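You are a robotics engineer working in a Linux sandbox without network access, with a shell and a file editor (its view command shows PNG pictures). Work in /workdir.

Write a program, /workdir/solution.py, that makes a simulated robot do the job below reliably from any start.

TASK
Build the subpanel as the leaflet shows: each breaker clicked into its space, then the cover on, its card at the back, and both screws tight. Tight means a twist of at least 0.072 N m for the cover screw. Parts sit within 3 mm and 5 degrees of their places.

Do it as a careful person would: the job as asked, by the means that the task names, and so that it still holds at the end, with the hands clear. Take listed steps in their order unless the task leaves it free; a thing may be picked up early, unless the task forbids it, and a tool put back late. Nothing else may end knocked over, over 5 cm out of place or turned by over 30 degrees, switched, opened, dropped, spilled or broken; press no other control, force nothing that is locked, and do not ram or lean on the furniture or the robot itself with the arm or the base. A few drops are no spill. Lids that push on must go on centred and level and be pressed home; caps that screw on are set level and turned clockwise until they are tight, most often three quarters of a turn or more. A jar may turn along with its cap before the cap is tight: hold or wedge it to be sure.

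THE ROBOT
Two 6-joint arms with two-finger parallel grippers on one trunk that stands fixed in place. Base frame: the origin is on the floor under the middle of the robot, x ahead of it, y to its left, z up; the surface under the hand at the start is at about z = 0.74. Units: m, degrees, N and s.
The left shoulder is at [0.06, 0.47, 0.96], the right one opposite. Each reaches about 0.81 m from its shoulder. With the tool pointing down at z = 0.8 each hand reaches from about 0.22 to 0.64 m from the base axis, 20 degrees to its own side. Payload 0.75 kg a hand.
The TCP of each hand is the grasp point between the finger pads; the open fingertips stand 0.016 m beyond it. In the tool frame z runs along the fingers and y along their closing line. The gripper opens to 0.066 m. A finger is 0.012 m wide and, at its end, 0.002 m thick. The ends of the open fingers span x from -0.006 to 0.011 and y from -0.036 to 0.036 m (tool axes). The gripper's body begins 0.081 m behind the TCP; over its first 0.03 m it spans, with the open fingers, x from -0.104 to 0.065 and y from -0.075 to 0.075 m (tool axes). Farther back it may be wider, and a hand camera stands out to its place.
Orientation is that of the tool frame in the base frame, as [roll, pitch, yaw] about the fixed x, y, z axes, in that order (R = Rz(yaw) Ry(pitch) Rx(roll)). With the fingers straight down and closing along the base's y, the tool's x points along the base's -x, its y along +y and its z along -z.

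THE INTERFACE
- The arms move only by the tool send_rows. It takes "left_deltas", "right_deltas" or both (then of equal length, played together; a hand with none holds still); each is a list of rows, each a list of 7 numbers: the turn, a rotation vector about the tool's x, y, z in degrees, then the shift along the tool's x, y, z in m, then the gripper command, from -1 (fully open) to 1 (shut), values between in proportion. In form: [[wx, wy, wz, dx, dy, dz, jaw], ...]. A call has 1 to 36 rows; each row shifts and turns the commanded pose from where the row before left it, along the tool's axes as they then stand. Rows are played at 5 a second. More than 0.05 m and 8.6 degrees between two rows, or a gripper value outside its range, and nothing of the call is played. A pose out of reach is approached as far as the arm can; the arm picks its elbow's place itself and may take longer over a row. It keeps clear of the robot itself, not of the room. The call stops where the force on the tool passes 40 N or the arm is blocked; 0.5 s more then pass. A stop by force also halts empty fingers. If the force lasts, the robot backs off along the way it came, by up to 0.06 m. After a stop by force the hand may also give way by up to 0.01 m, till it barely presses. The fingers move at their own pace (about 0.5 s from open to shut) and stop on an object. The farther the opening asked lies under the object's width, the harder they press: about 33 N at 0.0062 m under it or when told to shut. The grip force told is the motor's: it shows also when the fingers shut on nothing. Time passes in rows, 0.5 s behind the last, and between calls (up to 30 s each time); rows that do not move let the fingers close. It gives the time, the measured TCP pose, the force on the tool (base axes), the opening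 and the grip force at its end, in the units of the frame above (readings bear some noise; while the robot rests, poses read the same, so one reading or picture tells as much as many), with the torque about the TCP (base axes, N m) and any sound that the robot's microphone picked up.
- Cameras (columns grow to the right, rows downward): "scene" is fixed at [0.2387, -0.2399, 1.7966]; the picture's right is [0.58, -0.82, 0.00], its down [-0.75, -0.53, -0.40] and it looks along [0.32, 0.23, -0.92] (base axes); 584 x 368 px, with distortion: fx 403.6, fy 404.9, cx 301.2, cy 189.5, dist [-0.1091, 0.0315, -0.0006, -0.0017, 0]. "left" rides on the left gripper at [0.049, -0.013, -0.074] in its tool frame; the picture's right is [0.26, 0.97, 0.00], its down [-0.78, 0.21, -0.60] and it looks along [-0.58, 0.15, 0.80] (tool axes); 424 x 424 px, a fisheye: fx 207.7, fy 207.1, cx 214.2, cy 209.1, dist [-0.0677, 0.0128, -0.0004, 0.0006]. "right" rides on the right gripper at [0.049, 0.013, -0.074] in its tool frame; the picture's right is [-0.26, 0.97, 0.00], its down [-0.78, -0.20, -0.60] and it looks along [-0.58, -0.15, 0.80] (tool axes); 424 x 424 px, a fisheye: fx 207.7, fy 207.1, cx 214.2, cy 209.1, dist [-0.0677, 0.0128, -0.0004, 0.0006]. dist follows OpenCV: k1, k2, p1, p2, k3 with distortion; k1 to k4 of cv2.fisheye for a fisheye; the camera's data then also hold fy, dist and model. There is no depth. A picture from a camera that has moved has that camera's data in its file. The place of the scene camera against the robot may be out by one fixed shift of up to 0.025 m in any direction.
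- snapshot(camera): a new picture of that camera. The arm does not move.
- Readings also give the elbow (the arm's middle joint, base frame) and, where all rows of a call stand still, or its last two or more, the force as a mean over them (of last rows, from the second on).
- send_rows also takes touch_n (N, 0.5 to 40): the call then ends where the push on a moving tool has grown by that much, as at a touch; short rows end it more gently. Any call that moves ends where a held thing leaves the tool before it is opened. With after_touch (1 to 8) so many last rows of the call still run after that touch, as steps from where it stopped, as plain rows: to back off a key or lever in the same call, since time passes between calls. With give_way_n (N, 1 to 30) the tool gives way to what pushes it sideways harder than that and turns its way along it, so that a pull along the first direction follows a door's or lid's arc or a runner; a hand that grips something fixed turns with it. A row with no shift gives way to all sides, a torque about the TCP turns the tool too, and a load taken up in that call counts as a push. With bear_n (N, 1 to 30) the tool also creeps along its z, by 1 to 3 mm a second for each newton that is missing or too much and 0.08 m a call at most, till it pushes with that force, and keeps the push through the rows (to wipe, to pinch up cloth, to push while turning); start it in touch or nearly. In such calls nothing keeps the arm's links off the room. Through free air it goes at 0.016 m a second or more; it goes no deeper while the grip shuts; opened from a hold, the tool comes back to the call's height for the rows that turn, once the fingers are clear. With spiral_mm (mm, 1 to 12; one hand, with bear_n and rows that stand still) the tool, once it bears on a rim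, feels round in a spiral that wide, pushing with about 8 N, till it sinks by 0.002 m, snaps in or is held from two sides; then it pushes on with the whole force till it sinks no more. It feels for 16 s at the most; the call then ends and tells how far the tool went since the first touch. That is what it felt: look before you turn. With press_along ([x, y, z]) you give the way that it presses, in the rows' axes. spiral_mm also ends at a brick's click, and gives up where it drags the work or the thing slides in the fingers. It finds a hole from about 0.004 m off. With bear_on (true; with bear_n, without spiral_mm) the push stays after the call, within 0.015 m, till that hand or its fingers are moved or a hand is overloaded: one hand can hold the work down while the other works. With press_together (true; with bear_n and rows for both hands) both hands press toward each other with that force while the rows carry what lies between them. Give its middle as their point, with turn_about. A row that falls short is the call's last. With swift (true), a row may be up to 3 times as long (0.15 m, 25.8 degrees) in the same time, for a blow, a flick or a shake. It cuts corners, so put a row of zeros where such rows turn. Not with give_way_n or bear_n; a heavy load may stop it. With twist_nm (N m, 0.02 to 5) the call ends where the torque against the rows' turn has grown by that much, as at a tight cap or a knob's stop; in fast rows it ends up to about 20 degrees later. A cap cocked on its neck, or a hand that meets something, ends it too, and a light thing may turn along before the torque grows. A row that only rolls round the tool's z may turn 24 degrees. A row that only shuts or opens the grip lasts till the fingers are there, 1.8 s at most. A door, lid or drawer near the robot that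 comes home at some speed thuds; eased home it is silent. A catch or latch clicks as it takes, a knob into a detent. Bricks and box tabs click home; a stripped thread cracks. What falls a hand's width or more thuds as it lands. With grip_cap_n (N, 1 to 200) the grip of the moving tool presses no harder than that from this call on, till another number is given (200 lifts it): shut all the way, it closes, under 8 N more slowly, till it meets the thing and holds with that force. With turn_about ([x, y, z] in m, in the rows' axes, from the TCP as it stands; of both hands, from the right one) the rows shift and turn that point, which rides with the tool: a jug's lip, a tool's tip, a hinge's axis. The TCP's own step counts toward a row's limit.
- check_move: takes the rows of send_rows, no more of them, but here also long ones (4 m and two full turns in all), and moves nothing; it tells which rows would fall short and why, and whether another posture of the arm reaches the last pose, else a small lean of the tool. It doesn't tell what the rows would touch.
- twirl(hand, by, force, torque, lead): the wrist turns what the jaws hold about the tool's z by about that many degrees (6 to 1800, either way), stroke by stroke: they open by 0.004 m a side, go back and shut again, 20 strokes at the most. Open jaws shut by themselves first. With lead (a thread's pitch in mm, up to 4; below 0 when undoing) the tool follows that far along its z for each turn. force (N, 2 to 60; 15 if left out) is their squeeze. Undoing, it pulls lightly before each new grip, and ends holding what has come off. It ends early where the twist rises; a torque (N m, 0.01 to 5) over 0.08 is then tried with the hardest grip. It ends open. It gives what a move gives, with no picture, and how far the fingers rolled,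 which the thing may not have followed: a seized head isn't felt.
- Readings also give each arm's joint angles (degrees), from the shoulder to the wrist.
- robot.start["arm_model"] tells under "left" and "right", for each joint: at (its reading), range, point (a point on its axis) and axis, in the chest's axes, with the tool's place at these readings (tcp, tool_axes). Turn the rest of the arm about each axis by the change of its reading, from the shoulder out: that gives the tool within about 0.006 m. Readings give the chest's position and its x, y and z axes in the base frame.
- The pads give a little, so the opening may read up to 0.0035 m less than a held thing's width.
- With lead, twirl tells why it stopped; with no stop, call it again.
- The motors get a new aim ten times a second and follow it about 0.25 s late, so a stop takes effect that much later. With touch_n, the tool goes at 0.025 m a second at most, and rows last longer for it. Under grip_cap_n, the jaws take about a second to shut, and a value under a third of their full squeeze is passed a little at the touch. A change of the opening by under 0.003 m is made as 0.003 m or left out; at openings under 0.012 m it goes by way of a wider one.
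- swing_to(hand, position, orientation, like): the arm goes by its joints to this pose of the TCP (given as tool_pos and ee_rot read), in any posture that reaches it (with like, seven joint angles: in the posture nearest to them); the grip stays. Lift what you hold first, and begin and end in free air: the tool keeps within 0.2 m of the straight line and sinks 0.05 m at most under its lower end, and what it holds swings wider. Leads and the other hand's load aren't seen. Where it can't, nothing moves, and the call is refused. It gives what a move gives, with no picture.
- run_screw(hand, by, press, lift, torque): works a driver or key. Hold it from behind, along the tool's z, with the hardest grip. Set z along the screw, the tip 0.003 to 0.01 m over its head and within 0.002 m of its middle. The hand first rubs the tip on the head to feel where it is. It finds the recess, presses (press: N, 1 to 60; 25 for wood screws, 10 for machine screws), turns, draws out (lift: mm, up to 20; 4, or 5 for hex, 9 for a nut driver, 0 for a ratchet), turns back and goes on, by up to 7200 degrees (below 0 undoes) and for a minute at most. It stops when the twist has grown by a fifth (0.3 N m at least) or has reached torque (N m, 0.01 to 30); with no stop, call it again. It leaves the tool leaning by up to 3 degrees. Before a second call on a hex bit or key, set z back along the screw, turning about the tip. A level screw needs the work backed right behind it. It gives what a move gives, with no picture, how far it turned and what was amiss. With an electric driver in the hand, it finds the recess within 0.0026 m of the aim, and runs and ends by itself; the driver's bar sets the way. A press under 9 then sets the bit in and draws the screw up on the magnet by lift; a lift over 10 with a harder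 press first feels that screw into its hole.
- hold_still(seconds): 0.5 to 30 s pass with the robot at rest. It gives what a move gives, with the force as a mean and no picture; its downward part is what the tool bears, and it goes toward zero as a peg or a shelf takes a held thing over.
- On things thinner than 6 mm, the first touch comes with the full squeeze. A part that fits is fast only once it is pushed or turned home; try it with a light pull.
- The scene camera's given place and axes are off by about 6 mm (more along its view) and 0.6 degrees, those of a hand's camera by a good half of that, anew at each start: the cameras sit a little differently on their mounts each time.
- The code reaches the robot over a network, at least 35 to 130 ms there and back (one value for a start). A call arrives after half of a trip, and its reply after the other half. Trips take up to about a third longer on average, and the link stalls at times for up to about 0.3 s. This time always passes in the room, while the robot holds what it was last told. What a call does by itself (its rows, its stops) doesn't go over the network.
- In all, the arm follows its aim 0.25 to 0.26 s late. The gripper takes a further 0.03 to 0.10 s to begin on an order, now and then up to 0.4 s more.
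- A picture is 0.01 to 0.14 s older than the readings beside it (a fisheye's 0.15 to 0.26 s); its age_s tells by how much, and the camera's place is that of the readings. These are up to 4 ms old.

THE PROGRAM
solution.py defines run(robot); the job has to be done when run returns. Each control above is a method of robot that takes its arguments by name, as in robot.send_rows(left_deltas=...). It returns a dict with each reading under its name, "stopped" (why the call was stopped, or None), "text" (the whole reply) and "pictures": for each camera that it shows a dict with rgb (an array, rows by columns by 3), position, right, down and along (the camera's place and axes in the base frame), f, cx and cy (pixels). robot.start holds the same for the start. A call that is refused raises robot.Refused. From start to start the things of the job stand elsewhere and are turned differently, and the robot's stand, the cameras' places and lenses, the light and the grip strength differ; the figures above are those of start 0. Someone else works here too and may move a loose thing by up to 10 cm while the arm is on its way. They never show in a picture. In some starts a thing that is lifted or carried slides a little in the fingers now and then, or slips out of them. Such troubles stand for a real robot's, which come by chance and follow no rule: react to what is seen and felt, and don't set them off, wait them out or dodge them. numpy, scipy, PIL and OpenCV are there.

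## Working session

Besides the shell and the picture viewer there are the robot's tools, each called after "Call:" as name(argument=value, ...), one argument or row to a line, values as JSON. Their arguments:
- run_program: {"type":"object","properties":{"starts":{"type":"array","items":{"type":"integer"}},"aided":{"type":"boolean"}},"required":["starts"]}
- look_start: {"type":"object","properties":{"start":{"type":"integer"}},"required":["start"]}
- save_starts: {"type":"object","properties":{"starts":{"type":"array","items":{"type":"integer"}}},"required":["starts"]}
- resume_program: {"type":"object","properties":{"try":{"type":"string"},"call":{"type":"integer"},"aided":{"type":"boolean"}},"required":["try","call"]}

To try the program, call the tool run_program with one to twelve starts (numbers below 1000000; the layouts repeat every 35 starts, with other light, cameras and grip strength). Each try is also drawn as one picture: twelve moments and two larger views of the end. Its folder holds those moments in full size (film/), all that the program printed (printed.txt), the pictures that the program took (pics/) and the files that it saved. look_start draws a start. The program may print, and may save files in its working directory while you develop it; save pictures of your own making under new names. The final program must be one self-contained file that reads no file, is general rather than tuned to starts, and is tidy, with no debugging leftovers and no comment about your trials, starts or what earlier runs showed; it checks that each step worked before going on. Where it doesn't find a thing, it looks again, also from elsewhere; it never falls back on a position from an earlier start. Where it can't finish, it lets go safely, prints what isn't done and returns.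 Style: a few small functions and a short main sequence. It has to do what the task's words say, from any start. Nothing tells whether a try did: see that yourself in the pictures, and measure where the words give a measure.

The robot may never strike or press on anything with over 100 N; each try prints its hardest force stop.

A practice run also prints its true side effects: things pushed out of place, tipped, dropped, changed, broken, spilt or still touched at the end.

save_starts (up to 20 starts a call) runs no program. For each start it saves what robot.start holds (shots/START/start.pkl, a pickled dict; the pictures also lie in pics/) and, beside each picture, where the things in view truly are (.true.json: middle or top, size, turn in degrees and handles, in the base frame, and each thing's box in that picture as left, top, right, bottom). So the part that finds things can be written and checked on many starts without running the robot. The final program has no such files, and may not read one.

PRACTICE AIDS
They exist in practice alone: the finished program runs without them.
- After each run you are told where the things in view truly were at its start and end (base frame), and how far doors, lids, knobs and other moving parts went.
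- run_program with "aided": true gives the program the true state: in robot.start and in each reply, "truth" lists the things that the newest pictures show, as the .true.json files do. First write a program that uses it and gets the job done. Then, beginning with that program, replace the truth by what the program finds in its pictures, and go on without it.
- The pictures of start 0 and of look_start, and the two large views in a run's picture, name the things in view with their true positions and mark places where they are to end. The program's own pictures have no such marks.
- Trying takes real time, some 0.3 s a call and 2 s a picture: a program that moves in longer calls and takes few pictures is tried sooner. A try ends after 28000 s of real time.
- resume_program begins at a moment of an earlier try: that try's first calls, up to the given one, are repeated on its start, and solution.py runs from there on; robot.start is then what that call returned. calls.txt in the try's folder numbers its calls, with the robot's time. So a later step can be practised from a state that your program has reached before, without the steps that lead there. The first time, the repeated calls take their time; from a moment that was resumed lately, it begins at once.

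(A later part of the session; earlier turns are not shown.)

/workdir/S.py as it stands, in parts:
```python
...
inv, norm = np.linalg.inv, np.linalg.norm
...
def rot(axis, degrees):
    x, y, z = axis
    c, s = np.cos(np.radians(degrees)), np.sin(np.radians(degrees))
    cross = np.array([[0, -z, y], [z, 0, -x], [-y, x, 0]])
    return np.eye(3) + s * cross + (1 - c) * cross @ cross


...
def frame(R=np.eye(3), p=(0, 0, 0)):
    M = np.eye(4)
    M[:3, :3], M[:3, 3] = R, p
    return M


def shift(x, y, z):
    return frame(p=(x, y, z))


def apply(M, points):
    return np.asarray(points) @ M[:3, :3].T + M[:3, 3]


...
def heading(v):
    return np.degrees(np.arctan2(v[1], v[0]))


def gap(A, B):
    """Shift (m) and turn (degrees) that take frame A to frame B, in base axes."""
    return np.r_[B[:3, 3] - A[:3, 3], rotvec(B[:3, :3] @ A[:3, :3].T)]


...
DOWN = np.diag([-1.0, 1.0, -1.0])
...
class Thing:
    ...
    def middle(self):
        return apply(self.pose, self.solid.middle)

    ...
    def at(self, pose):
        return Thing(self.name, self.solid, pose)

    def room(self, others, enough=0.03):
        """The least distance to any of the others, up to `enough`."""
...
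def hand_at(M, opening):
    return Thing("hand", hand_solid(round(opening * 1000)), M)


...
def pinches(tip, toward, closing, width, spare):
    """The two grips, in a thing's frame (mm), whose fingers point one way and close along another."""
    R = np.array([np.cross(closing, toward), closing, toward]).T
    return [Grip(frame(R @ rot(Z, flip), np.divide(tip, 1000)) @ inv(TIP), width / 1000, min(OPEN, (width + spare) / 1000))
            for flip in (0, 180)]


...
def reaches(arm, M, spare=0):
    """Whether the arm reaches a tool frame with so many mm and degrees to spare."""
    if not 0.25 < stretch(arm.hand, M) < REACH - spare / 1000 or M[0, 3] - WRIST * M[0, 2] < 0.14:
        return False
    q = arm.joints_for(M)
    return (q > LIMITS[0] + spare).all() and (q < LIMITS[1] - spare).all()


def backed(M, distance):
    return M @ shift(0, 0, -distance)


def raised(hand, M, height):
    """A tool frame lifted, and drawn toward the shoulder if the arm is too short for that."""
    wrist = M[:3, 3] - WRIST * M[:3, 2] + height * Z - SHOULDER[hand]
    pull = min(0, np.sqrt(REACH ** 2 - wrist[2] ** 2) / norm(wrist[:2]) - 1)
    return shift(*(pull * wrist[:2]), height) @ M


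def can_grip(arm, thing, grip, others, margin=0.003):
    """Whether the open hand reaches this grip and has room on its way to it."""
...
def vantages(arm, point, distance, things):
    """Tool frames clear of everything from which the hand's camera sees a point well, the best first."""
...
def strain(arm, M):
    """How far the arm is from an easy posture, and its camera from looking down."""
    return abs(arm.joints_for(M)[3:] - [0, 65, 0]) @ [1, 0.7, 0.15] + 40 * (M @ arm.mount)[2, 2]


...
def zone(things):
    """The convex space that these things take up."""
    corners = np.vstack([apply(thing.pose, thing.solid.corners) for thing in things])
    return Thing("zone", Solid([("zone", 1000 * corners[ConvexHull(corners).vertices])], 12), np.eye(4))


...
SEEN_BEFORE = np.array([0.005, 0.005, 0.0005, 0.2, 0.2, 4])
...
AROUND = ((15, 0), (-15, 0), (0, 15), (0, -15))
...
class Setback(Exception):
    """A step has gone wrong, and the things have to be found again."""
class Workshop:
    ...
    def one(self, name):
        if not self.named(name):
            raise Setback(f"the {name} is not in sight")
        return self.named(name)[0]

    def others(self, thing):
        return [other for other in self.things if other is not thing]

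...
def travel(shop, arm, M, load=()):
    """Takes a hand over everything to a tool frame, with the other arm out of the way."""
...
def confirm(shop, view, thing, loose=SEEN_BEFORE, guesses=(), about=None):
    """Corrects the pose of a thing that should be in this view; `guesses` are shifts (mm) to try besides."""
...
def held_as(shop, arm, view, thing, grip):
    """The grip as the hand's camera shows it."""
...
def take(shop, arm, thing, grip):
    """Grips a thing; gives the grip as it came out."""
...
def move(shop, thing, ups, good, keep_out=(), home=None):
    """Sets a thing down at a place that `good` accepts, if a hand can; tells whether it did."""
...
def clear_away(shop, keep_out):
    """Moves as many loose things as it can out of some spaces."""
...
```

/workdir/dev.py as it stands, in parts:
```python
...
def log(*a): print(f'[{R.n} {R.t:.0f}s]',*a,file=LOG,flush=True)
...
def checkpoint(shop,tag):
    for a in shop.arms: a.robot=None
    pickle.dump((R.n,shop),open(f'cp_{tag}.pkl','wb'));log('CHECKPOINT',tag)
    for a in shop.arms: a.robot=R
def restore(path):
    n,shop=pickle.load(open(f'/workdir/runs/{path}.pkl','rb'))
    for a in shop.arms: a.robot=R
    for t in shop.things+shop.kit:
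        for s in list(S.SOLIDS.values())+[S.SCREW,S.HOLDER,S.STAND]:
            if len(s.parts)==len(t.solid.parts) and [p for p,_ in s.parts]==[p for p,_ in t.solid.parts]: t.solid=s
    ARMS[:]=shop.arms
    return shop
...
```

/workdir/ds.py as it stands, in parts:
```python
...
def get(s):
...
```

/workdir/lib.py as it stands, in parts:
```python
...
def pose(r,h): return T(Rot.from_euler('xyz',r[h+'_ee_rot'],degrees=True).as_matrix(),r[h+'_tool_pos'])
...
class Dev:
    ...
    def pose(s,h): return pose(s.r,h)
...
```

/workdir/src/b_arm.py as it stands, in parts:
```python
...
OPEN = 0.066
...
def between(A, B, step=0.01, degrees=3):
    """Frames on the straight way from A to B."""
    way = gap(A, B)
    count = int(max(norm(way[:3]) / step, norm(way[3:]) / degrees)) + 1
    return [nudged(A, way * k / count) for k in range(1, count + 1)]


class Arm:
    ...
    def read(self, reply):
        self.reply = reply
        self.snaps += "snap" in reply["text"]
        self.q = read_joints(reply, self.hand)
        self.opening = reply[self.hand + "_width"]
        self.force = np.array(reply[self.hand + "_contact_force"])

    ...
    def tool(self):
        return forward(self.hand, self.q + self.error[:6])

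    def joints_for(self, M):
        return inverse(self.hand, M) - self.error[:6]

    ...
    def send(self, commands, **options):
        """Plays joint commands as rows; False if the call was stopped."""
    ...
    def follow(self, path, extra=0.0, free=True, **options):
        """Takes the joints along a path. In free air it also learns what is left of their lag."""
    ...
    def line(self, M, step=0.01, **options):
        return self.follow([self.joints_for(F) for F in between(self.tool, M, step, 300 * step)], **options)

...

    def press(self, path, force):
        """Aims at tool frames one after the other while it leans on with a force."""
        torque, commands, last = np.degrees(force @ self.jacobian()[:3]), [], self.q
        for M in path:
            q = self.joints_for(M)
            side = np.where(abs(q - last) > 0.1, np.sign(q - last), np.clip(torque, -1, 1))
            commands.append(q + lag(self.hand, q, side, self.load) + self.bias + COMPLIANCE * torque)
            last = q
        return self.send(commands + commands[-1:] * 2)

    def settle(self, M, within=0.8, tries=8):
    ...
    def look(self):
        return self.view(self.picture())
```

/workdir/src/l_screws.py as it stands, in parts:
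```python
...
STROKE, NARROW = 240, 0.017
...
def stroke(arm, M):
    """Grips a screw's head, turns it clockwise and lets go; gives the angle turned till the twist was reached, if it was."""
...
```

```bash
cd /workdir; cat src/j_breakers.py src/k_cover.py src/l_screws.py src/z_dev.py solution.py
```

```text
# ---------------------------------------------------------------- the breakers

ORDER = (("green", 1.5), ("red", 3), ("blue", 4), ("yellow", 5), ("red", 6), ("blue", 7), ("red", 8))
NUDGES = np.array([(0, 0), (0, 0.6), (0, -0.6), (0.8, 0.3), (-0.8, -0.3), (0, 0), (0, 1), (0, -1), (1, -0.5), (-1, 0.5)]) / 1000
SEATED = np.array([0.002, 0.002, 0.002, 2, 2, 2])


def build_in(shop, part, place):
    """Makes a part a piece of the box."""
    box = shop.one("box")
    pieces = [(paint, apply(place, np.divide(corners, 1000)) * 1000) for paint, corners in part.solid.parts]
    box.solid = Solid(box.solid.parts + pieces, 4)
    shop.use_up(part)
    next(other for other in shop.kit if other.name == "box").solid = box.solid


def sight_in(shop, arm, part, grip, guesses=()):
    """Corrects the box's pose and the grip on a part from one picture."""
    view = arm.look()
    grip = held_as(shop, arm, view, part, grip)
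    confirm(shop, view, shop.one("box"), guesses=guesses)
    return grip


def press_home(arm, M):
    """Presses straight down toward a tool frame, harder while nothing gives way; tells whether it clicked."""
    snaps, force = arm.snaps, 0
    while arm.snaps == snaps and force < 38:
        height = arm.tool[2, 3] - M[2, 3]
        pushed = arm.press([lifted(M, max(0, height - 0.002))], -force * Z)
        log(f"press {force}", arm.force, (gap(M, arm.tool) * [1000, 1000, 1000, 1, 1, 1]).round(1))
        if not pushed or force > 11 and height > 0.007 and arm.tool[2, 3] - M[2, 3] > 0.007:
            break
        force = force / 2 if arm.tool[2, 3] - M[2, 3] < height - 0.003 else force + 4
    arm.press([arm.tool], np.zeros(3))
    return arm.snaps > snaps


def click_in(shop, breaker, grip, seat):
    """Lowers the held breaker beside its neighbour and presses it home; tells whether it clicked."""
    arm, box = shop.right, shop.one("box")

    def hover(x, y, height, within):
        M = box.pose @ shift(x, y, height) @ seat @ grip.frame
        done = arm.line(M, 0.006) and arm.settle(M, within, 4) < 5
        note(shop, None, breaker, f"down {height}", arm.force, M @ inv(grip.frame), arm.tool @ inv(grip.frame))
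        return done
    grip = sight_in(shop, arm, breaker, grip, guesses=ONE_SPACE_OFF)
    if not (hover(0, -0.004, 0.07, 1.5) and hover(0, -0.001, 0.018, 0.8)):
        return False
    for x, y in NUDGES[:5]:
        grip = sight_in(shop, arm, breaker, grip)
        if not hover(x, y, 0.014, 0.4):
            break
        if press_home(arm, box.pose @ shift(x, y, 0) @ seat @ grip.frame):
            return True
        arm.line(lifted(box.pose @ seat @ grip.frame, 0.018), 0.003, free=False)
    return False


def insert_breaker(shop, colour, space):
    station_box(shop)
    arm, breaker, box = shop.right, stand_ready(shop, colour), shop.one("box")
    seat = shift(0, 0.0254 * (4.5 - space), 0.013)
    take(shop, arm, breaker, TOP_GRIP)
    travel(shop, arm, box.pose @ shift(0, -0.004, 0.09) @ seat @ TOP_GRIP.frame, [(breaker, TOP_GRIP)])
    for _ in range(2):
        if click_in(shop, breaker, TOP_GRIP, seat):
            let_go(arm, TOP_GRIP)
            breaker.pose = box.pose @ seat
            confirm(shop, arm.look(), breaker, SEATED)
            return build_in(shop, breaker, seat)
        arm.line(raised(arm.hand, arm.tool, 0.07), 0.006)
    raise Setback(f"the {colour} breaker does not click in")


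# ---------------------------------------------------------------- the cover

LID = shift(0, 0, 0.0645)
HANGING = np.array([0.005, 0.005, 0.005, 3, 3, 3])
STANDING = np.array([0.005, 0.005, 0.002, 0.5, 0.5, 3])


def light_enough(shop, cover):
    """Whether the cover lies so near the left shoulder that this can lift it."""
    return norm((cover.middle - SHOULDER["left"])[:2]) < 0.54 or cover.middle[2] > BENCH + 0.025


def lid_grip(shop, cover, others, margin=0.003):
    """A grip with which the left hand can both take the cover and set it on the box, or None."""
    arm, seat = shop.left, shop.one("box").pose @ LID
    for grip in leaning(TAB, X, (40, 30), 10.6, 20) if light_enough(shop, cover) else ():
        M = seat @ grip.frame
        if (M[1, 2] < 0 and reaches(arm, M, 5) and reaches(arm, lifted(M, 0.04), 5)
                and reaches(arm, cover.pose @ grip.frame, 1000 * margin) and can_grip(arm, cover, grip, others, margin)):
            return grip
    return None


def slide_cover(shop, cover):
    """Slides the cover by its tab toward the left shoulder; tells whether there was a way."""
    arm, others = shop.left, shop.others(cover)
    for spot, grip in itertools.product(((0.47, 0.28), (0.5, 0.36), (0.45, 0.22), (0.54, 0.3)), grips_for(cover)):
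        goal = resting(cover, np.r_[spot, 0], 0)
        if (can_grip(arm, cover, grip, others) and can_grip(arm, goal, grip, others, 0.01)
                and not in_the_way(others, cover, goal.pose, 0.01)):
            drag(shop, arm, cover, grip, goal.pose)
            return True
    return False


def fetch_cover(shop):
    """Brings the cover to where it can be lifted onto the box; gives it with the grip for that."""
    for _ in range(6):
        cover = shop.one("cover")
        grip = lid_grip(shop, cover, shop.others(cover))
        if grip:
            return cover, grip
        if light_enough(shop, cover):
            moved = move(shop, cover, [Z], lid_grip, home={"left": (0.44, 0.3), "right": (0.5, 0)})
        else:
            moved = slide_cover(shop, cover)
        if not (moved or make_room(shop, cover) or draw_near(shop, cover)):
            break
    raise Setback("the cover cannot be taken")


def watch_box(shop):
    """Leaves the right hand where its camera sees the box, clear of the cover and the left hand to come."""
    arm, box = shop.right, shop.one("box")
    seat = box.pose @ LID
    coming = [Thing("cover", COVER, lifted(seat, height) @ shift(0, -0.02, 0)) for height in (0, 0.04, 0.08)]
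    M = next((M for M in vantages(arm, apply(seat, (0, -0.06, 0)), 0.21, shop.things + coming)
              if apply(inv(seat), hand_at(M, OPEN).middle)[1] < -0.2), None)
    if M is None:
        raise Setback("the box cannot be watched")
    arm.grip(OPEN)
    travel(shop, arm, M)
    arm.rest()
    arm.parked = True
    confirm(shop, arm.look(), box, STANDING, ONE_SPACE_OFF)


def watched(shop, cover, grip):
    """The grip on the cover as both cameras show it."""
    arm = shop.left
    held_as(shop, arm, arm.look(), cover, grip)
    view, before = shop.right.look(), cover.pose
    match = refine(cover, [view], shop.things + [hand_at(arm.tool, arm.opening)], HANGING, reach=(16, 6, 3))
    note(shop, view, cover, "watched", match, before)
    log("  off", gap(shop.one("box").pose @ LID, cover.pose) * [1000, 1000, 1000, 1, 1, 1])
    if match < 0.3:
        raise Setback("the cover is not seen over the box")
    return grip._replace(frame=inv(cover.pose) @ arm.tool)


def off_seat(shop, cover):
    """How far the cover's worst corner is from its place on the box."""
    return abs(apply(inv(shop.one("box").pose @ LID) @ cover.pose, COVER.corners) - COVER.corners).max()


def lower_cover(shop, cover, grip):
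    """Taps the held cover on the box till it drops over the rim and the breakers; tells whether it did."""
    arm, seat = shop.left, shop.one("box").pose @ LID
    for height in (0.035, 0.016):
        seen = watched(shop, cover, grip)
        advance(arm, lifted(seat @ seen.frame, height))
    for x, y in np.vstack([NUDGES[:1], NUDGES]):
        M = seat @ shift(x, y, 0) @ watched(shop, cover, grip).frame
        arm.settle(lifted(M, 0.012), 0.4, 5)
        log("hover", gap(M, arm.tool) * [1000, 1000, 1000, 1, 1, 1], arm.force)
        for height in (0.006, 0.001, -0.003):
            arm.line(lifted(M, height), 0.002, free=False)
            log("  tap", height, gap(M, arm.tool) * [1000, 1000, 1000, 1, 1, 1], arm.force)
            if arm.tool[2, 3] - M[2, 3] > height + 0.0035:
                break
        seen = watched(shop, cover, grip)
        if off_seat(shop, cover) < 0.003:
            return True
        arm.line(lifted(seat @ seen.frame, 0.015), 0.003, free=False)
    return False


def seated(shop, cover):
    """Whether a close look shows the cover down on the box at all four corners."""
    box = shop.one("box")
    if off_seat(shop, cover) > 0.012:
        return False
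    views = look_round(shop, apply(box.pose, (0, 0, 0.07)), 0.2, 3)
    box.pose = levelled(box.pose, BENCH)
    for thing, loose in ((cover, HANGING), (box, STANDING), (cover, HANGING)):
        match = refine(thing, views, shop.things, loose)
    for view in views:
        note(shop, view, cover, "seated", match, box.pose @ LID)
    return match > 0.3 and off_seat(shop, cover) < 0.003


def put_cover_on(shop):
    for _ in range(4):
        if seated(shop, shop.one("cover")):
            return build_in(shop, shop.one("cover"), LID)
        station_box(shop)
        cover, grip = fetch_cover(shop)
        watch_box(shop)
        take(shop, shop.left, cover, grip)
        travel(shop, shop.left, lifted(shop.one("box").pose @ LID @ grip.frame, 0.055), [(cover, grip)])
        if not lower_cover(shop, cover, grip):
            break
        let_go(shop.left, grip)
    raise Setback("the cover does not go down on the box")


# ---------------------------------------------------------------- the screws

TAPS = np.array([(0, 0), (0.8, 0), (-0.8, 0), (0, 0.9), (0, -0.9), (1.6, 0), (-1.6, 0), (1, 1.5), (-1, -1.5), (-1, 1.5), (1, -1.5)]) / 1000
STROKE, NARROW = 240, 0.017


def hole(side):
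    """Where in the box a screw's hole meets the cover's face."""
    return LID @ shift(0, side * BOSS / 1000, SHEET / 1000)


def over_hole(shop, grip, side):
    """A screw's frame in the box, tip on the cover's face, that gives the right hand the most room with this grip."""
    arm, box, options = shop.right, shop.one("box"), []
    for yaw in range(0, 360, 5):
        M = box.pose @ hole(side) @ frame(rot(Z, yaw)) @ grip.frame
        if reaches(arm, lifted(M, 0.02), 5) and reaches(arm, lifted(M, -0.01), 5):
            room = hand_at(lifted(M, -0.009), 0.014).room(shop.named("box", "stand", "leaflet"), 0.002)
            options.append((-room, strain(arm, M), yaw))
    if not options or min(options)[0] > 0.002:
        raise Setback("the hand does not reach the screw hole")
    log("facing", min(options), arm.joints_for(box.pose @ hole(side) @ frame(rot(Z, min(options)[2])) @ grip.frame))
    return hole(side) @ frame(rot(Z, min(options)[2]))


def screw_grip(shop, screw, others, margin=0.003):
    """A grip from which the right hand's camera looks along the screw, or None."""
    grips = [grip for grip in (grips_for(screw) if upright(screw) else screw_grips(43))[1::2]
             if reaches(shop.right, screw.pose @ grip.frame, 1000 * margin) and can_grip(shop.right, screw, grip, others, margin)]
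    return min(grips, key=lambda grip: strain(shop.right, screw.pose @ grip.frame), default=None)


def fetch_screw(shop):
    """A screw that lies fit to be taken, with the grip for it."""
    for _ in range(6):
        screws = shop.named("screw")
        for screw in screws:
            grip = screw_grip(shop, screw, shop.others(screw))
            if grip:
                return screw, grip
        if not (any(move(shop, screw, [None], screw_grip, home={"left": (0.5, 0), "right": (0.46, -0.42)}) for screw in screws)
                or any(make_room(shop, screw) for screw in screws) or any(draw_near(shop, screw) for screw in screws)):
            break
    raise Setback("no screw can be taken")


def tap_in(arm, M):
    """Lowers a held screw on its hole and sweeps its tip about while it sinks; tells whether it went in."""
    def depth():
        return M[2, 3] - arm.tool[2, 3]
    arm.line(lifted(M, 0.002), 0.002, free=False)
    arm.settle(lifted(M, 0.002), 0.5, 3)
    log("hover", gap(M, arm.tool) * [1000, 1000, 1000, 1, 1, 1], arm.force)
    for aim in (0.002, 0.004, 0.006, 0.008):
        arm.line(lifted(M, -aim), 0.001, free=False)
        if depth() < aim - 0.001:
            arm.send([arm.command + [0, 0, 0, 0, 0, 4 * np.sin(np.radians(angle))] for angle in range(30, 361, 30)])
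        log("  tap", aim, gap(M, arm.tool) * [1000, 1000, 1000, 1, 1, 1], arm.force)
        if depth() < aim - 0.0025:
            break
    return depth() > 0.0055


def enter_screw(shop, side):
    arm, box, (screw, grip) = shop.right, shop.one("box"), fetch_screw(shop)
    grip = take(shop, arm, screw, grip)
    place = over_hole(shop, grip, side) @ grip.frame
    travel(shop, arm, lifted(box.pose @ place, 0.02), [(screw, grip)])
    for height in (0.008, 0.004):
        sight_in(shop, arm, screw, grip)
        advance(arm, lifted(box.pose @ place, height), 0.004)
    onward = unit((box.pose @ place)[:3, 2] * [1, 1, 0])
    for along, across in TAPS:
        M = shift(*along * onward + across * np.cross(Z, onward)) @ box.pose @ place
        if tap_in(arm, M):
            let_go(arm, grip._replace(opening=0.014))
            note(shop, arm.look(), screw.at(box.pose @ hole(side) @ shift(0, 0, -0.011)), "entered")
            shop.use_up(screw)
            return shop.entered.add(side)
        arm.line(lifted(arm.tool, M[2, 3] + 0.004 - arm.tool[2, 3]), 0.002, free=False)
        sight_in(shop, arm, screw, grip)
    raise Setback("the screw does not find its hole")


def stroke(arm, M):
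    """Grips a screw's head, turns it clockwise and lets go; gives the angle turned till the twist was reached, if it was."""
    arm.line(M, 0.02)
    arm.settle(M, 0.8, 3)
    start, roll = arm.q[5], np.eye(6)[5]
    a = gap(M, arm.tool)
    if abs(arm.grip(0) - 0.0075) > 0.002:
        arm.grip(NARROW)
        raise Setback("the screw is not in its hole")
    b, w, t0 = gap(M, arm.tool), arm.opening, arm.reply[arm.hand + "_torque"]
    tight = not arm.send([arm.command + roll * angle for angle in range(40, STROKE + 1, 40)], twist_nm=0.09)
    log("stroke", (a[:3] * 1000).round(1), (b[:3] * 1000).round(1), w, round(arm.q[5] - start), tight, (gap(M, arm.tool)[:3] * 1000).round(1), arm.opening, arm.reply[arm.hand + "_grip_force"], t0[2], arm.reply[arm.hand + "_torque"][2], (arm.reply["stopped"] or "")[:150])
    arm.grip(NARROW)
    return arm.q[5] - start if tight else None


def tighten_screw(shop, side):
    arm, box = shop.left if side > 0 else shop.right, shop.one("box")

    def over(height):
        return pointing(arm.hand, (box.pose @ hole(side))[:3, 3] + (0.0175 + height) * Z, roll=-STROKE / 2)
    arm.grip(NARROW)
    travel(shop, arm, over(0.03))
    confirm(shop, arm.look(), box)
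    advance(arm, over(0.014))
    arm.settle(over(0.014), 1, 3)
    stops = 0
    for count in range(16):
        if count % 3 == 0:
            confirm(shop, arm.look(), box)
        turned = stroke(arm, over(0))
        arm.follow([arm.q - np.eye(6)[5] * angle for angle in np.linspace(0, arm.q[5] - arm.joints_for(over(0))[5], 8)[1:]])
        stops = stops + 1 if turned is not None and turned < 60 else 0
        if stops == 3:
            break
    arm.line(over(0.04))
    note(shop, arm.look(), Thing("screw", SCREW, box.pose @ hole(side) @ shift(0, 0, -0.0185)), "tight")
    if stops < 3:
        raise Setback("the screw does not get tight")


# ---- development only
def note(*a): pass
def log(*a): pass
def checkpoint(*a): pass
def keep(*a): pass
import sys; sys.path.insert(0,'/workdir')
from dev import *
KIT=("box","cover","leaflet","driver","screw","screw")+tuple(c for c,_ in ORDER)
@guarded
def run(robot):
    shop=Workshop(robot,KIT)
    persist(shop,station_box);checkpoint(shop,'station')
    for c,s in ORDER:
        persist(shop,insert_breaker,c,s);checkpoint(shop,f'b{s}')
    persist(shop,put_cover_on);checkpoint(shop,'cover')
    for side in(-1,1): persist(shop,enter_screw,side);checkpoint(shop,f'in{side}')
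    for side in(-1,1): persist(shop,tighten_screw,side);checkpoint(shop,f'tight{side}')
```

```bash
cd /workdir; cat dev.py build.py lr.sh t_v.py t_v2.py vw.py ds.py tr.py
```

```text
"""dev harness: logging, checkpoints, resume"""
import S,pickle,os,time,traceback,copy
from S import *
np.set_printoptions(precision=4,suppress=True,linewidth=200)
MM=np.array([1000,1000,1000,1,1,1])
class Counting:
    def __init__(s,r): s._r=r;s.n=0;s.start=r.start;s.Refused=r.Refused;s.t=0;s.truth=[];s.seen={}
    def __getattr__(s,k):
        f=getattr(s._r,k)
        def g(**a):
            s.n+=1;r=f(**a);s.t=r.get('t',s.t)
            pickle.dump((s.n,k,a,{x:y for x,y in r.items() if x not in('pictures','truth')},[(x.hand,x.command) for x in ARMS]),TR);TR.flush()
            if k=='snapshot': s.truth=r.get('truth',[]);s.seen.update({(t['name'],tuple(t['centre'])):t for t in s.truth})
            elif r.get('stopped') or 'heard' in r['text'] or 'out of reach' in r['text']:
                log('   !!',k,r.get('stopped') or '',*[l[:150] for l in r['text'].split('\n') if 'heard' in l or 'out of reach' in l])
            return r
        return g
ARMS=[];TR=None;R=None;LOG=None;VS=None;NV=0
def log(*a): print(f'[{R.n} {R.t:.0f}s]',*a,file=LOG,flush=True)
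def g1(A,B): return (gap(A,B)*MM).round(1)
def note(shop,view,thing,tag,value='',before=None,pose=None):
    global NV
    pose=thing.pose if pose is None and thing is not None else pose;ex=[]
    if view is not None:
        v=copy.copy(view);v.__dict__.pop('tones',0);v.__dict__.pop('clear',0)
        v.tag=f'{NV} {tag} {thing.name if thing else ""}';v.things=([thing.at(thing.pose)] if thing else [])+[o.at(o.pose) for o in shop.things if o is not thing];v.truth=R.truth
        v.things=[(t.name,t.pose,None if t.solid in S.SOLIDS.values() or t.name in('screw','holder','stand') else t.solid.parts) for t in v.things]
        pickle.dump(v,VS);VS.flush();ex.append(f'v{NV}');NV+=1
        if thing is not None and R.truth:
            t=min(R.truth,key=lambda t:norm(t['centre']-thing.middle));ex.append(f"truth {t['name']} {((t['centre']-thing.middle)*1e3).round(1)} tilt {t['tilt']}")
    log(tag,thing.name if thing else '',np.round(value,4) if not isinstance(value,str) else value,'' if before is None else g1(before,pose),*ex)
NS=0
def keep(views,shop):
    global NS
    W=[copy.copy(v) for v in views]
    for v in W: v.__dict__.pop('tones',0);v.__dict__.pop('clear',0)
    pickle.dump((W,{a.hand:a.mount for a in shop.arms},{a.hand:a.error for a in shop.arms},list(R.seen.values()),shop.things,shop.kit),open(f'survey{NS}.pkl','wb'));NS+=1;R.seen={}
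    ARMS[:]=shop.arms
def checkpoint(shop,tag):
    for a in shop.arms: a.robot=None
    pickle.dump((R.n,shop),open(f'cp_{tag}.pkl','wb'));log('CHECKPOINT',tag)
    for a in shop.arms: a.robot=R
def restore(path):
    n,shop=pickle.load(open(f'/workdir/runs/{path}.pkl','rb'))
    for a in shop.arms: a.robot=R
    for t in shop.things+shop.kit:
        for s in list(S.SOLIDS.values())+[S.SCREW,S.HOLDER,S.STAND]:
            if len(s.parts)==len(t.solid.parts) and [p for p,_ in s.parts]==[p for p,_ in t.solid.parts]: t.solid=s
    ARMS[:]=shop.arms
    return shop
def begin(robot):
    global R,LOG,VS,TR
    TR=open('trace.pk','wb')
    R=Counting(robot);LOG=open('log.txt','w');VS=open('views.pk','wb');S.note=note;S.checkpoint=checkpoint;S.log=log;S.keep=keep
    return R
def guarded(f):
    def run(robot):
        try: f(begin(robot))
        except Exception as e: log(traceback.format_exc());print('EXC',repr(e)[:200])
        print('calls',R.n,'t',round(R.t),'cpu',round(time.process_time()))
    return run
import glob,sys
src=''.join(open(f).read() for f in sorted(glob.glob('/workdir/src/*.py')))
open('/workdir/S.py','w').write(src)
#!/bin/bash
# lr.sh RUN from to : log lines by call number
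sed -E 's/ truth [a-z ]+/ T/; s/ +/ /g; s/\[ /[/g; s/surveyed.*/surveyed/; s/; the commanded pose.*//; s/ [0-9]+s\]/]/' runs/$1/log.txt | awk -v a=$2 -v b=$3 '{n=substr($1,2)+0} n>=a&&n<=b' | cut -c1-170
from vw import *
ims=[]
for a in sys.argv[3:]:
    r,*n=a.split(':');ims+=[show(v,0,float(sys.argv[2])) for v in chosen(load(r),n)]
sheet(ims,int(sys.argv[1]))
from vw import *
ims=[]
for a in sys.argv[4:]:
    r,*n=a.split(':')
    for v in chosen(load(r),n):
        th=v.things;c=th[0].middle if th[0].solid.radius<.12 else apply(v.tool,[.003,0,.03]);h=int(sys.argv[2]);sc=int(sys.argv[3])
        u=np.round(v.pixels(c)).astype(int);u=np.clip(u,h,423-h);im=cv2.resize((255*(v.rgb[u[1]-h:u[1]+h,u[0]-h:u[0]+h]/255.)**.8).astype(np.uint8),None,fx=sc,fy=sc,interpolation=cv2.INTER_CUBIC)
        for p in v.pixels(outline(th[0],v,th[1:])[0]): cv2.circle(im,tuple(np.round((p-u+h+.5)*sc-.5).astype(int).tolist()),0,(0,255,0),-1)
        cv2.putText(im,v.tag,(3,14),0,.45,(255,255,0));ims.append(im)
sheet(ims,int(sys.argv[1]))
"""vw.py RUN cols half scale sel...   (sel: view numbers, a-b ranges or words; half 0 = whole picture)"""
from dv import *
import sys,glob
ALL={**SOLIDS,'screw':SCREW,'holder':HOLDER,'stand':STAND}
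def load(run):
    f=open(glob.glob(f'runs/{run}*/views.pk')[0] if '_' not in run else f'runs/{run}/views.pk','rb');V=[];C={}
    while True:
        try: v=pickle.load(f)
        except EOFError: return V
        v.things=[Thing(n,ALL[n] if parts is None else C.get(len(parts)) or C.setdefault(len(parts),Solid(parts,4)),p) for n,p,parts in v.things];V.append(v)
def chosen(V,sel):
    ok=lambda i,v,k:(int(k.split('-')[0])<=i<=int(k.split('-')[-1])) if k[0].isdigit() else k in v.tag
    return [v for i,v in enumerate(V) if not sel or any(ok(i,v,k) for k in sel)]
def show(v,half,sc):
    th=v.things
    if half: im=overlay(v,th[:1],half,sc,.7,th[1:],th[0].middle if th[0].solid.radius<.12 else apply(v.tool,[.003,0,.04]))
    else:
        im=cv2.resize((255*(v.rgb/255.)**.8).astype(np.uint8),None,fx=sc,fy=sc)
        for u in v.pixels(outline(th[0],v,th[1:])[0]): cv2.circle(im,tuple(np.round((u+.5)*sc-.5).astype(int).tolist()),0,(0,255,0),-1)
    cv2.putText(im,v.tag,(3,14),0,.45,(255,255,0));return im
if __name__=='__main__':
    sheet([show(v,int(sys.argv[3]),eval(sys.argv[4])) for v in chosen(load(sys.argv[1]),sys.argv[5:])],int(sys.argv[2]))
"""survey data set: get(s) -> views, things (without holder/screws), truth of holder and screws"""
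from dv import *
import sys,time,os,glob
ALL={**SOLIDS,'screw':SCREW,'holder':HOLDER,'stand':STAND}
def get(s):
    if isinstance(s,str) or s>23:
        V,m,e,T,th,kit=pickle.load(open(f'runs/{s if isinstance(s,str) else f"033_start{s}/survey0"}.pkl','rb'))
    else:
        V,m,e,T=pickle.load(open(f'v/sv{s}.pkl','rb'));th=pickle.load(open(f'v/found{s}.pkl','rb'))
    th=[Thing(t.name,t.solid if t.name=='box' and len(t.solid.parts)>len(BOX.parts) else ALL[t.name],t.pose) for t in th if t.name not in('screw','holder','stand')]
    U={}
    for t in T: U[t['name'],tuple(np.round(t['centre'],2))]=t
    return V,th,list(U.values())
def named(T,n): return [t for t in T if t['name']==n]
if __name__=='__main__':
  for s in range(35):
    V,th,T=get(s);b=[t for t in th if t.name=='box'][0]
    print(s,'L' if any(t.name=='leaflet' for t in th) else '-',len(th),b.middle[:2].round(2),'H',*[(np.round(t['centre'][:2],3).tolist(),round(t['yaw'])) for t in named(T,'cover screw holder')],'S',*[np.round(t['centre'],3).tolist() for t in named(T,'cover screw')])
from S import *
import pickle,re,glob
np.set_printoptions(precision=3,suppress=True,linewidth=200)
def trace_of(run):
    f=open(f'/workdir/runs/{run}/trace.pk','rb');T=[]
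    while True:
        try:T.append(pickle.load(f))
        except EOFError:return T
def rows_frames(e):
    n,k,a,r,cmd=e
    hand='left' if 'left_deltas' in a else 'right'
    if not cmd: return hand,None
    M=forward(hand,dict(cmd)[hand]);F=[]
    for row in a[hand+'_deltas']:
        M=M@frame(turn(row[:3]),row[3:6]);F.append(M)
    return hand,F
```

```bash
cd /workdir
python3 - <<'E'
import re
s=open('src/b_arm.py').read()
s=s.replace("def press(self, path, force):","def press(self, path, force, **options):").replace("        return self.send(commands + commands[-1:] * 2)\n","        return self.send(commands + commands[-1:] * 2, **options)\n")
open('src/b_arm.py','w').write(s)
s=open('src/l_screws.py').read()
open('v/old_l_screws.py','w').write(s)
s=s[:s.index("def stroke(arm, M):")].rstrip()+"\n"
s=s.replace("STROKE, NARROW = 240, 0.017\n","")
open('src/l_screws.py','w').write(s)
E
cat > src/m_driver.py <<'E'


# ---------------------------------------------------------------- the screwdriver

POINT = -0.102 * Z
PADS = shift(0.003, 0, 0.004)
DRIVING_Y = -0.16


def push_box(shop):
    """Pushes the closed box along by its left wall, till the right hand reaches both screws with the driver."""
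    arm = shop.left
    for _ in range(4):
        box = shop.one("box")
        way = shift(0, DRIVING_Y - box.pose[1, 3], 0)
        if way[1, 3] > -0.02:
            return
        grip = min(pinches((0, 138.5, 35), rot(X, -50) @ -Z, X, 0, 66), key=lambda grip: strain(arm, box.pose @ grip.frame))
        clear_away(shop, [zone([box, box.at(box.pose @ way @ way), hand_at(backed(box.pose @ grip.frame, 0.035), OPEN)])])
        arm.grip(OPEN)
        travel(shop, arm, backed(box.pose @ grip.frame, 0.035))
        arm.line(box.pose @ way @ grip.frame, 0.006, free=False)
        log("pushed", gap(box.pose @ way @ grip.frame, arm.tool) * [1000, 1000, 1000, 1, 1, 1], arm.force)
        box.pose = box.pose @ shift(0, apply(inv(box.pose @ grip.frame), arm.tool[:3, 3]) @ grip.frame[1, :3], 0)
        arm.line(backed(arm.tool, 0.04), free=False)
        travel(shop, shop.right, next(vantages(shop.right, apply(box.pose, (0, 0, 0.07)), 0.22, shop.things)))
        confirm(shop, shop.right.look(), box, SEEN_BEFORE * 2, AROUND)
    raise Setback("the box cannot be pushed along")


def driver_grip(shop, driver, others, margin=0.003):
    """A grip on the handle in which the right hand leans toward the driver's point, or None."""
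    grips = [grip for tilt in (45, 35, 25) for toward in [rot(Y, tilt) @ -X] for grip in sorted(
        pinches(55 * Z + 9 * toward, toward, Y, 30.5, 14), key=lambda grip: strain(shop.right, driver.pose @ grip.frame))]
    return next((grip for grip in grips if reaches(shop.right, driver.pose @ grip.frame, 1000 * margin)
                 and can_grip(shop.right, driver, grip, others, margin)), None)


def fetch_driver(shop):
    for _ in range(4):
        driver = shop.one("driver")
        grip = driver_grip(shop, driver, shop.others(driver))
        if grip:
            return driver, grip
        if not move(shop, driver, [None], driver_grip, home={"left": (0.5, 0), "right": (0.45, -0.5)}):
            break
    raise Setback("the screwdriver cannot be taken")


def swivelled(grip, degrees):
    """The grip once the thing has turned about the fingers' closing line."""
    return grip._replace(frame=grip.frame @ PADS @ frame(rot(Y, -degrees)) @ inv(PADS))


def point_at(place, R, grip):
    """The tool frame, turned by R, that has the held driver's point at a place."""
    return frame(R, place - R @ apply(inv(grip.frame), POINT))


def straighten(shop, driver, grip):
    """Swivels the held driver against the box's end wall till its point is on the hand's axis; gives the new grip."""
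    arm, box, beyond = shop.right, shop.one("box"), 0.0
    for _ in range(6):
        x, _, z = apply(inv(grip.frame), POINT)
        log("point", apply(inv(grip.frame), POINT) * 1000, beyond)
        if abs(x) < 0.0025:
            return grip
        R = box.pose[:3, :3] @ rot(Z, -90 * np.sign(x)) @ DOWN
        wall, swing = apply(box.pose, (0, -0.1412, 0.045)), -np.degrees(np.arctan2(x + np.sign(x) * beyond, z))
        travel(shop, arm, point_at(wall - 0.015 * box.pose[:3, 1], R, grip), [(driver, grip)])
        arm.follow([arm.joints_for(F) for F in between(arm.tool, point_at(wall, R, grip), 0.005)
                    + [point_at(wall, R, swivelled(grip, angle)) for angle in np.linspace(0, swing, int(abs(swing) / 2) + 2)]], free=False)
        log("swivelled", gap(point_at(wall, R, swivelled(grip, swing)), arm.tool) * [1000, 1000, 1000, 1, 1, 1], arm.force)
        arm.line(shift(*-0.05 * box.pose[:3, 1]) @ arm.tool, free=False)
        grip = held_as(shop, arm, arm.look(), driver, swivelled(grip, swing))
        arm.holding = driver, grip, arm.holding[2]
        beyond = np.clip(beyond + np.sign(x) * apply(inv(grip.frame), POINT)[0], 0, 0.01)
    raise Setback("the screwdriver does not come straight in the fingers")
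E
python3 build.py
cat > solution.py <<'E'
import sys; sys.path.insert(0,'/workdir')
from dev import *
import dev
@guarded
def run(robot):
    shop=restore('035_start10/cp_in1');arm=shop.right
    push_box(shop)
    driver,grip=fetch_driver(shop)
    take(shop,arm,driver,grip)
    arm.line(raised('right',arm.tool,.04),free=False)
    grip=held_as(shop,arm,arm.look(),driver,grip)
    grip=straighten(shop,driver,grip)
    shop.g=grip
    checkpoint(shop,'straight')
E
cat > t_f.py <<'E'
import dev
from dev import *
for r in ('035_start10','035_start9','035_start14'):
    shop=restore(r+'/cp_in1');arm=shop.right
    print([(t.name,t.middle.round(3)) for t in shop.things])
    d=shop.one('driver');print(heading(d.pose[:3,2]),d.pose[2,:3]);g=driver_grip(shop,d,shop.others(d));print(g and (d.pose@g.frame,apply(inv(g.frame),POINT),hand_at(d.pose@g.frame,.04).lowest))
    box=shop.one('box')
    for g in pinches((0, 138.5, 35), rot(X, -50) @ -Z, X, 0, 66):
        M=box.pose@g.frame;print(M[:3,2],reaches(shop.left,M),strain(shop.left,M),hand_at(M,OPEN).room([box]),hand_at(M,OPEN).lowest)
E
python3 t_f.py
```

```text
[('box', array([ 0.322, -0.092,  0.788])), ('leaflet', array([ 0.854, -0.157,  0.874])), ('driver', array([ 0.279, -0.58 ,  0.754])), ('stand', array([0.042, 0.   , 0.78 ])), ('holder', array([ 0.597, -0.429,  0.75 ]))]
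-48.69908202696586 [0.9999 0.0001 0.0119]
None
[-0.0589 -0.7638 -0.6428] True 129.85513150992654 0.00014327434188080024 0.7704033708601519
[-0.0589 -0.7638 -0.6428] True 80.81756605389003 0.00014327434188080024 0.7633917377727596
[('box', array([ 0.322, -0.092,  0.788])), ('leaflet', array([ 0.812, -0.266,  0.875])), ('driver', array([ 0.276, -0.572,  0.755])), ('stand', array([0.042, 0.   , 0.78 ])), ('holder', array([ 0.601, -0.427,  0.75 ]))]
-48.372192455921194 [ 1.      0.0002 -0.0026]
None
[-0.049  -0.7645 -0.6428] True 131.74689022353536 0.00014327434188080024 0.7704039022971805
[-0.049  -0.7645 -0.6428] True 82.6277057551543 0.00014327434188074473 0.7633920392807553
[('box', array([ 0.323, -0.091,  0.788])), ('leaflet', array([ 0.854, -0.167,  0.874])), ('stand', array([0.042, 0.   , 0.78 ])), ('holder', array([ 0.643, -0.431,  0.75 ]))]Traceback (most recent call last):
  File "/workdir/t_f.py", line 6, in <module>
    d=shop.one('driver');print(heading(d.pose[:3,2]),d.pose[2,:3]);g=driver_grip(shop,d,shop.others(d));print(g and (d.pose@g.frame,apply(inv(g.frame),POINT),hand_at(d.pose@g.frame,.04).lowest))
  File "/workdir/S.py", line 1131, in one
    raise Setback(f"the {name} is not in sight")
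S.Setback: the driver is not in sight
```

```bash
cd /workdir; sed -i 's/for toward in \[rot(Y, tilt) @ -X\] for grip in sorted/for toward in [rot(Y, -tilt) @ -X] for grip in sorted/' src/m_driver.py; python3 build.py; python3 t_f.py 2>&1 | grep -v "^\[-0.0" | head -30; cat > t_g.py <<'E'
from ds import *
for s in range(35):
    V,th,T=get(s);b=[t for t in th if t.name=='box'][0];d=[t for t in th if t.name=='driver']
    print(s,b.middle[:2].round(2),*[(t.middle[:2].round(2).tolist(),round(heading(-t.pose[:3,2]))) for t in d],end=' | ')
E
python3 t_g.py
```

```text
[('box', array([ 0.322, -0.092,  0.788])), ('leaflet', array([ 0.854, -0.157,  0.874])), ('driver', array([ 0.279, -0.58 ,  0.754])), ('stand', array([0.042, 0.   , 0.78 ])), ('holder', array([ 0.597, -0.429,  0.75 ]))]
-48.69908202696586 [0.9999 0.0001 0.0119]
(array([[-0.4722,  0.7513, -0.4611,  0.3204],
       [ 0.5375,  0.66  ,  0.5248, -0.6268],
       [ 0.6986, -0.0001, -0.7155,  0.7574],
       [ 0.    ,  0.    ,  0.    ,  1.    ]]), array([0.114 , 0.    , 0.1185]), np.float64(0.743525862363463))
[('box', array([ 0.322, -0.092,  0.788])), ('leaflet', array([ 0.812, -0.266,  0.875])), ('driver', array([ 0.276, -0.572,  0.755])), ('stand', array([0.042, 0.   , 0.78 ])), ('holder', array([ 0.601, -0.427,  0.75 ]))]
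-48.372192455921194 [ 1.      0.0002 -0.0026]
(array([[-0.4684,  0.7475, -0.471 ,  0.317 ],
       [ 0.5272,  0.6643,  0.5299, -0.619 ],
       [ 0.709 , -0.0002, -0.7052,  0.7577],
       [ 0.    ,  0.    ,  0.    ,  1.    ]]), array([0.114 , 0.    , 0.1185]), np.float64(0.7439630805198907))
[('box', array([ 0.323, -0.091,  0.788])), ('leaflet', array([ 0.854, -0.167,  0.874])), ('stand', array([0.042, 0.   , 0.78 ])), ('holder', array([ 0.643, -0.431,  0.75 ]))]
Traceback (most recent call last):
  File "/workdir/t_f.py", line 6, in <module>
    d=shop.one('driver');print(heading(d.pose[:3,2]),d.pose[2,:3]);g=driver_grip(shop,d,shop.others(d));print(g and (d.pose@g.frame,apply(inv(g.frame),POINT),hand_at(d.pose@g.frame,.04).lowest))
  File "/workdir/S.py", line 1131, in one
    raise Setback(f"the {name} is not in sight")
S.Setback: the driver is not in sight
0 [ 0.62 -0.09] ([0.47, -0.1], -112) | 1 [ 0.57 -0.  ] ([0.4, 0.04], -84) | 2 [ 0.57 -0.09] ([0.4, -0.12], -90) | 3 [ 0.57 -0.1 ] ([0.42, -0.09], -91) | 4 [ 0.57 -0.05] ([0.39, -0.06], -121) | 5 [ 0.57 -0.06] ([0.44, -0.07], -84) | 6 [ 0.58 -0.05] ([0.44, -0.07], -98) | 7 [ 0.61 -0.05] ([0.47, -0.05], -105) | 8 [ 0.57 -0.16] ([0.45, -0.13], -92) | 9 [ 0.57 -0.1 ] ([0.4, -0.07], -95) | 10 [ 0.57 -0.1 ] ([0.4, -0.13], -107) | 11 [ 0.57 -0.05] ([0.45, -0.05], -94) | 12 [ 0.57 -0.05] ([0.41, -0.09], -103) | 13 [ 0.57 -0.05] ([0.44, -0.1], -82) | 14 [ 0.61 -0.1 ] ([0.43, -0.09], -59) | 15 [ 0.57 -0.1 ] ([0.41, -0.1], -92) | 16 [0.57 0.06] ([0.43, 0.05], -89) | 17 [ 0.57 -0.04] ([0.43, -0.12], -92) | 18 [ 0.57 -0.05] ([0.46, -0.04], -92) | 19 [ 0.57 -0.15] ([0.44, -0.15], -90) | 20 [ 0.57 -0.  ] ([0.42, -0.03], -78) | 21 [ 0.56 -0.05] ([0.39, -0.05], -93) | 22 [ 0.57 -0.05] ([0.46, -0.04], -90) | 23 [ 0.58 -0.05] ([0.44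, -0.03], -101) | 24 [ 0.57 -0.15] ([0.41, -0.18], -80) | 25 [ 0.63 -0.1 ] ([0.48, -0.04], -90) | 26 [ 0.57 -0.06] ([0.44, -0.04], -105) | 27 [ 0.57 -0.14] ([0.39, -0.14], -62) | 28 [ 0.57 -0.1 ] ([0.45, -0.13], -94) | 29 [ 0.57 -0.  ] ([0.41, -0.02], -85) | 30 [0.57 0.05] ([0.42, -0.0], -94) | 31 [0.58 0.05] ([0.44, -0.04], -101) | 32 [ 0.57 -0.11] ([0.44, -0.11], -91) | 33 [ 0.57 -0.05] ([0.41, 0.06], -110) | 34 [ 0.57 -0.05] ([0.44, -0.08], -100) | 
```

Call:
resume_program(
  try="035_start10",
  call=747,
  aided=true,
)

```text
start 10: the program ran to its end; ended at 1471 s after 31 calls; force stops 0; side effects: sub driver is still touched; picture: runs/036_start10/film.png
truly, at the start (base frame, m): panel cover middle [0.653, 0.235, 0.756], turned -93.0 degrees; double breaker middle [0.657, -0.304, 0.765], turned -128.0 degrees; single breaker middle [0.495, 0.086, 0.752], turned 102.0 degrees; single breaker middle [0.535, -0.326, 0.752], turned 114.0 degrees; single breaker middle [0.385, 0.149, 0.752], turned 20.0 degrees; single breaker middle [0.389, -0.309, 0.752], turned 24.0 degrees; single breaker middle [0.462, 0.334, 0.752], turned 73.0 degrees; single breaker middle [0.397, -0.52, 0.752], turned -75.0 degrees; cover screw middle [0.476, -0.471, 0.743], turned -149.0 degrees; cover screw middle [0.568, -0.511, 0.743], turned -7.0 degrees; panel screwdriver middle [0.398, -0.133, 0.755], turned -106.0 degrees; subpanel box middle [0.57, -0.1, 0.777], turned -90.0 degrees
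truly, at the end (base frame, m): panel cover middle [0.318, -0.149, 0.821], turned -94.0 degrees; double breaker middle [0.323, -0.074, 0.794], turned -94.0 degrees; single breaker middle [0.312, -0.239, 0.794], turned -94.0 degrees; single breaker middle [0.319, -0.137, 0.794], turned -94.0 degrees; single breaker middle [0.317, -0.163, 0.794], turned -94.0 degrees; single breaker middle [0.316, -0.188, 0.794], turned -94.0 degrees; single breaker middle [0.314, -0.213, 0.794], turned -94.0 degrees; single breaker middle [0.321, -0.112, 0.794], turned -94.0 degrees; panel screwdriver middle [0.309, -0.351, 0.887], turned 1.0 degrees; subpanel box middle [0.318, -0.15, 0.777], turned -94.0 degrees; cover screw holder middle [0.6, -0.43, 0.749], turned -90.0 degrees
calls 31 t 1471 cpu 4
```

```bash
cd /workdir; ./lr.sh 036_start10 0 100; rm -f v/a.png; python3 t_v.py 3 1.2 036_start10
```

```text
[4] pushed [9.0106 10.8408 -4.7454 0.9353 -0.0041 0.9714] [-2.8 20.1 2.6]
[8] confirm box 0.6522 [0.2 1.7 0.3 0.2 0.5 0.3] v0 T[1.1 9.8 5.7] tilt 0
[11] confirm driver 0.2952 [-6.6 8.3 -0.6 0.1 0.1 1.1] v1 T[1.4 -2.4 2.1] tilt 0
[17] taken driver 0.032 [0.4 -1. -0.5 -0. 0.5 -0.1]
[19] held driver 0.5666 [1.5 -3.1 -5.8 3.4 3.2 1.2] v2 T[0.1 -0.6 8.4] tilt 1
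[19] point [113.2807 -3.0756 114.2647] 0.0
[21] swivelled [-1.1897 0.1072 0.6765 -0.2299 0.4695 -0.0517] [-4.5 -6.7 -1.3]
[23] held driver 0.0842 [0. 0. 0. 0. 0. 0.] v3 T[-1.3 11.7 -2. ] tilt 89
[23] point [3.6857 -3.0756 159.9476] 0.00368569548831921
[25] swivelled [0.6979 -2.1695 0.8398 -0.464 0.218 -0.0319] [-3. -5.7 -1.7]
[27] held driver 0.0492 [0. 0. 0. 0. 0. 0.] v4 T[-1.3 12.2 -2.8] tilt 91
[27] point [-3.4945 -3.0756 159.8139] 0.00019123837730076164
[29] swivelled [0.3038 -2.2678 1.4879 -0.0773 0.1181 -0.1515] [-4.2 -5.5 -2.9]
[31] held driver 0.0236 [0. 0. 0. 0. 0. 0.] v5 T[3.8 -17.5 -2.4] tilt 91
[31] point [0.0998 -3.0756 159.9222] 9.147852801860267e-05
[31] CHECKPOINT straight
```

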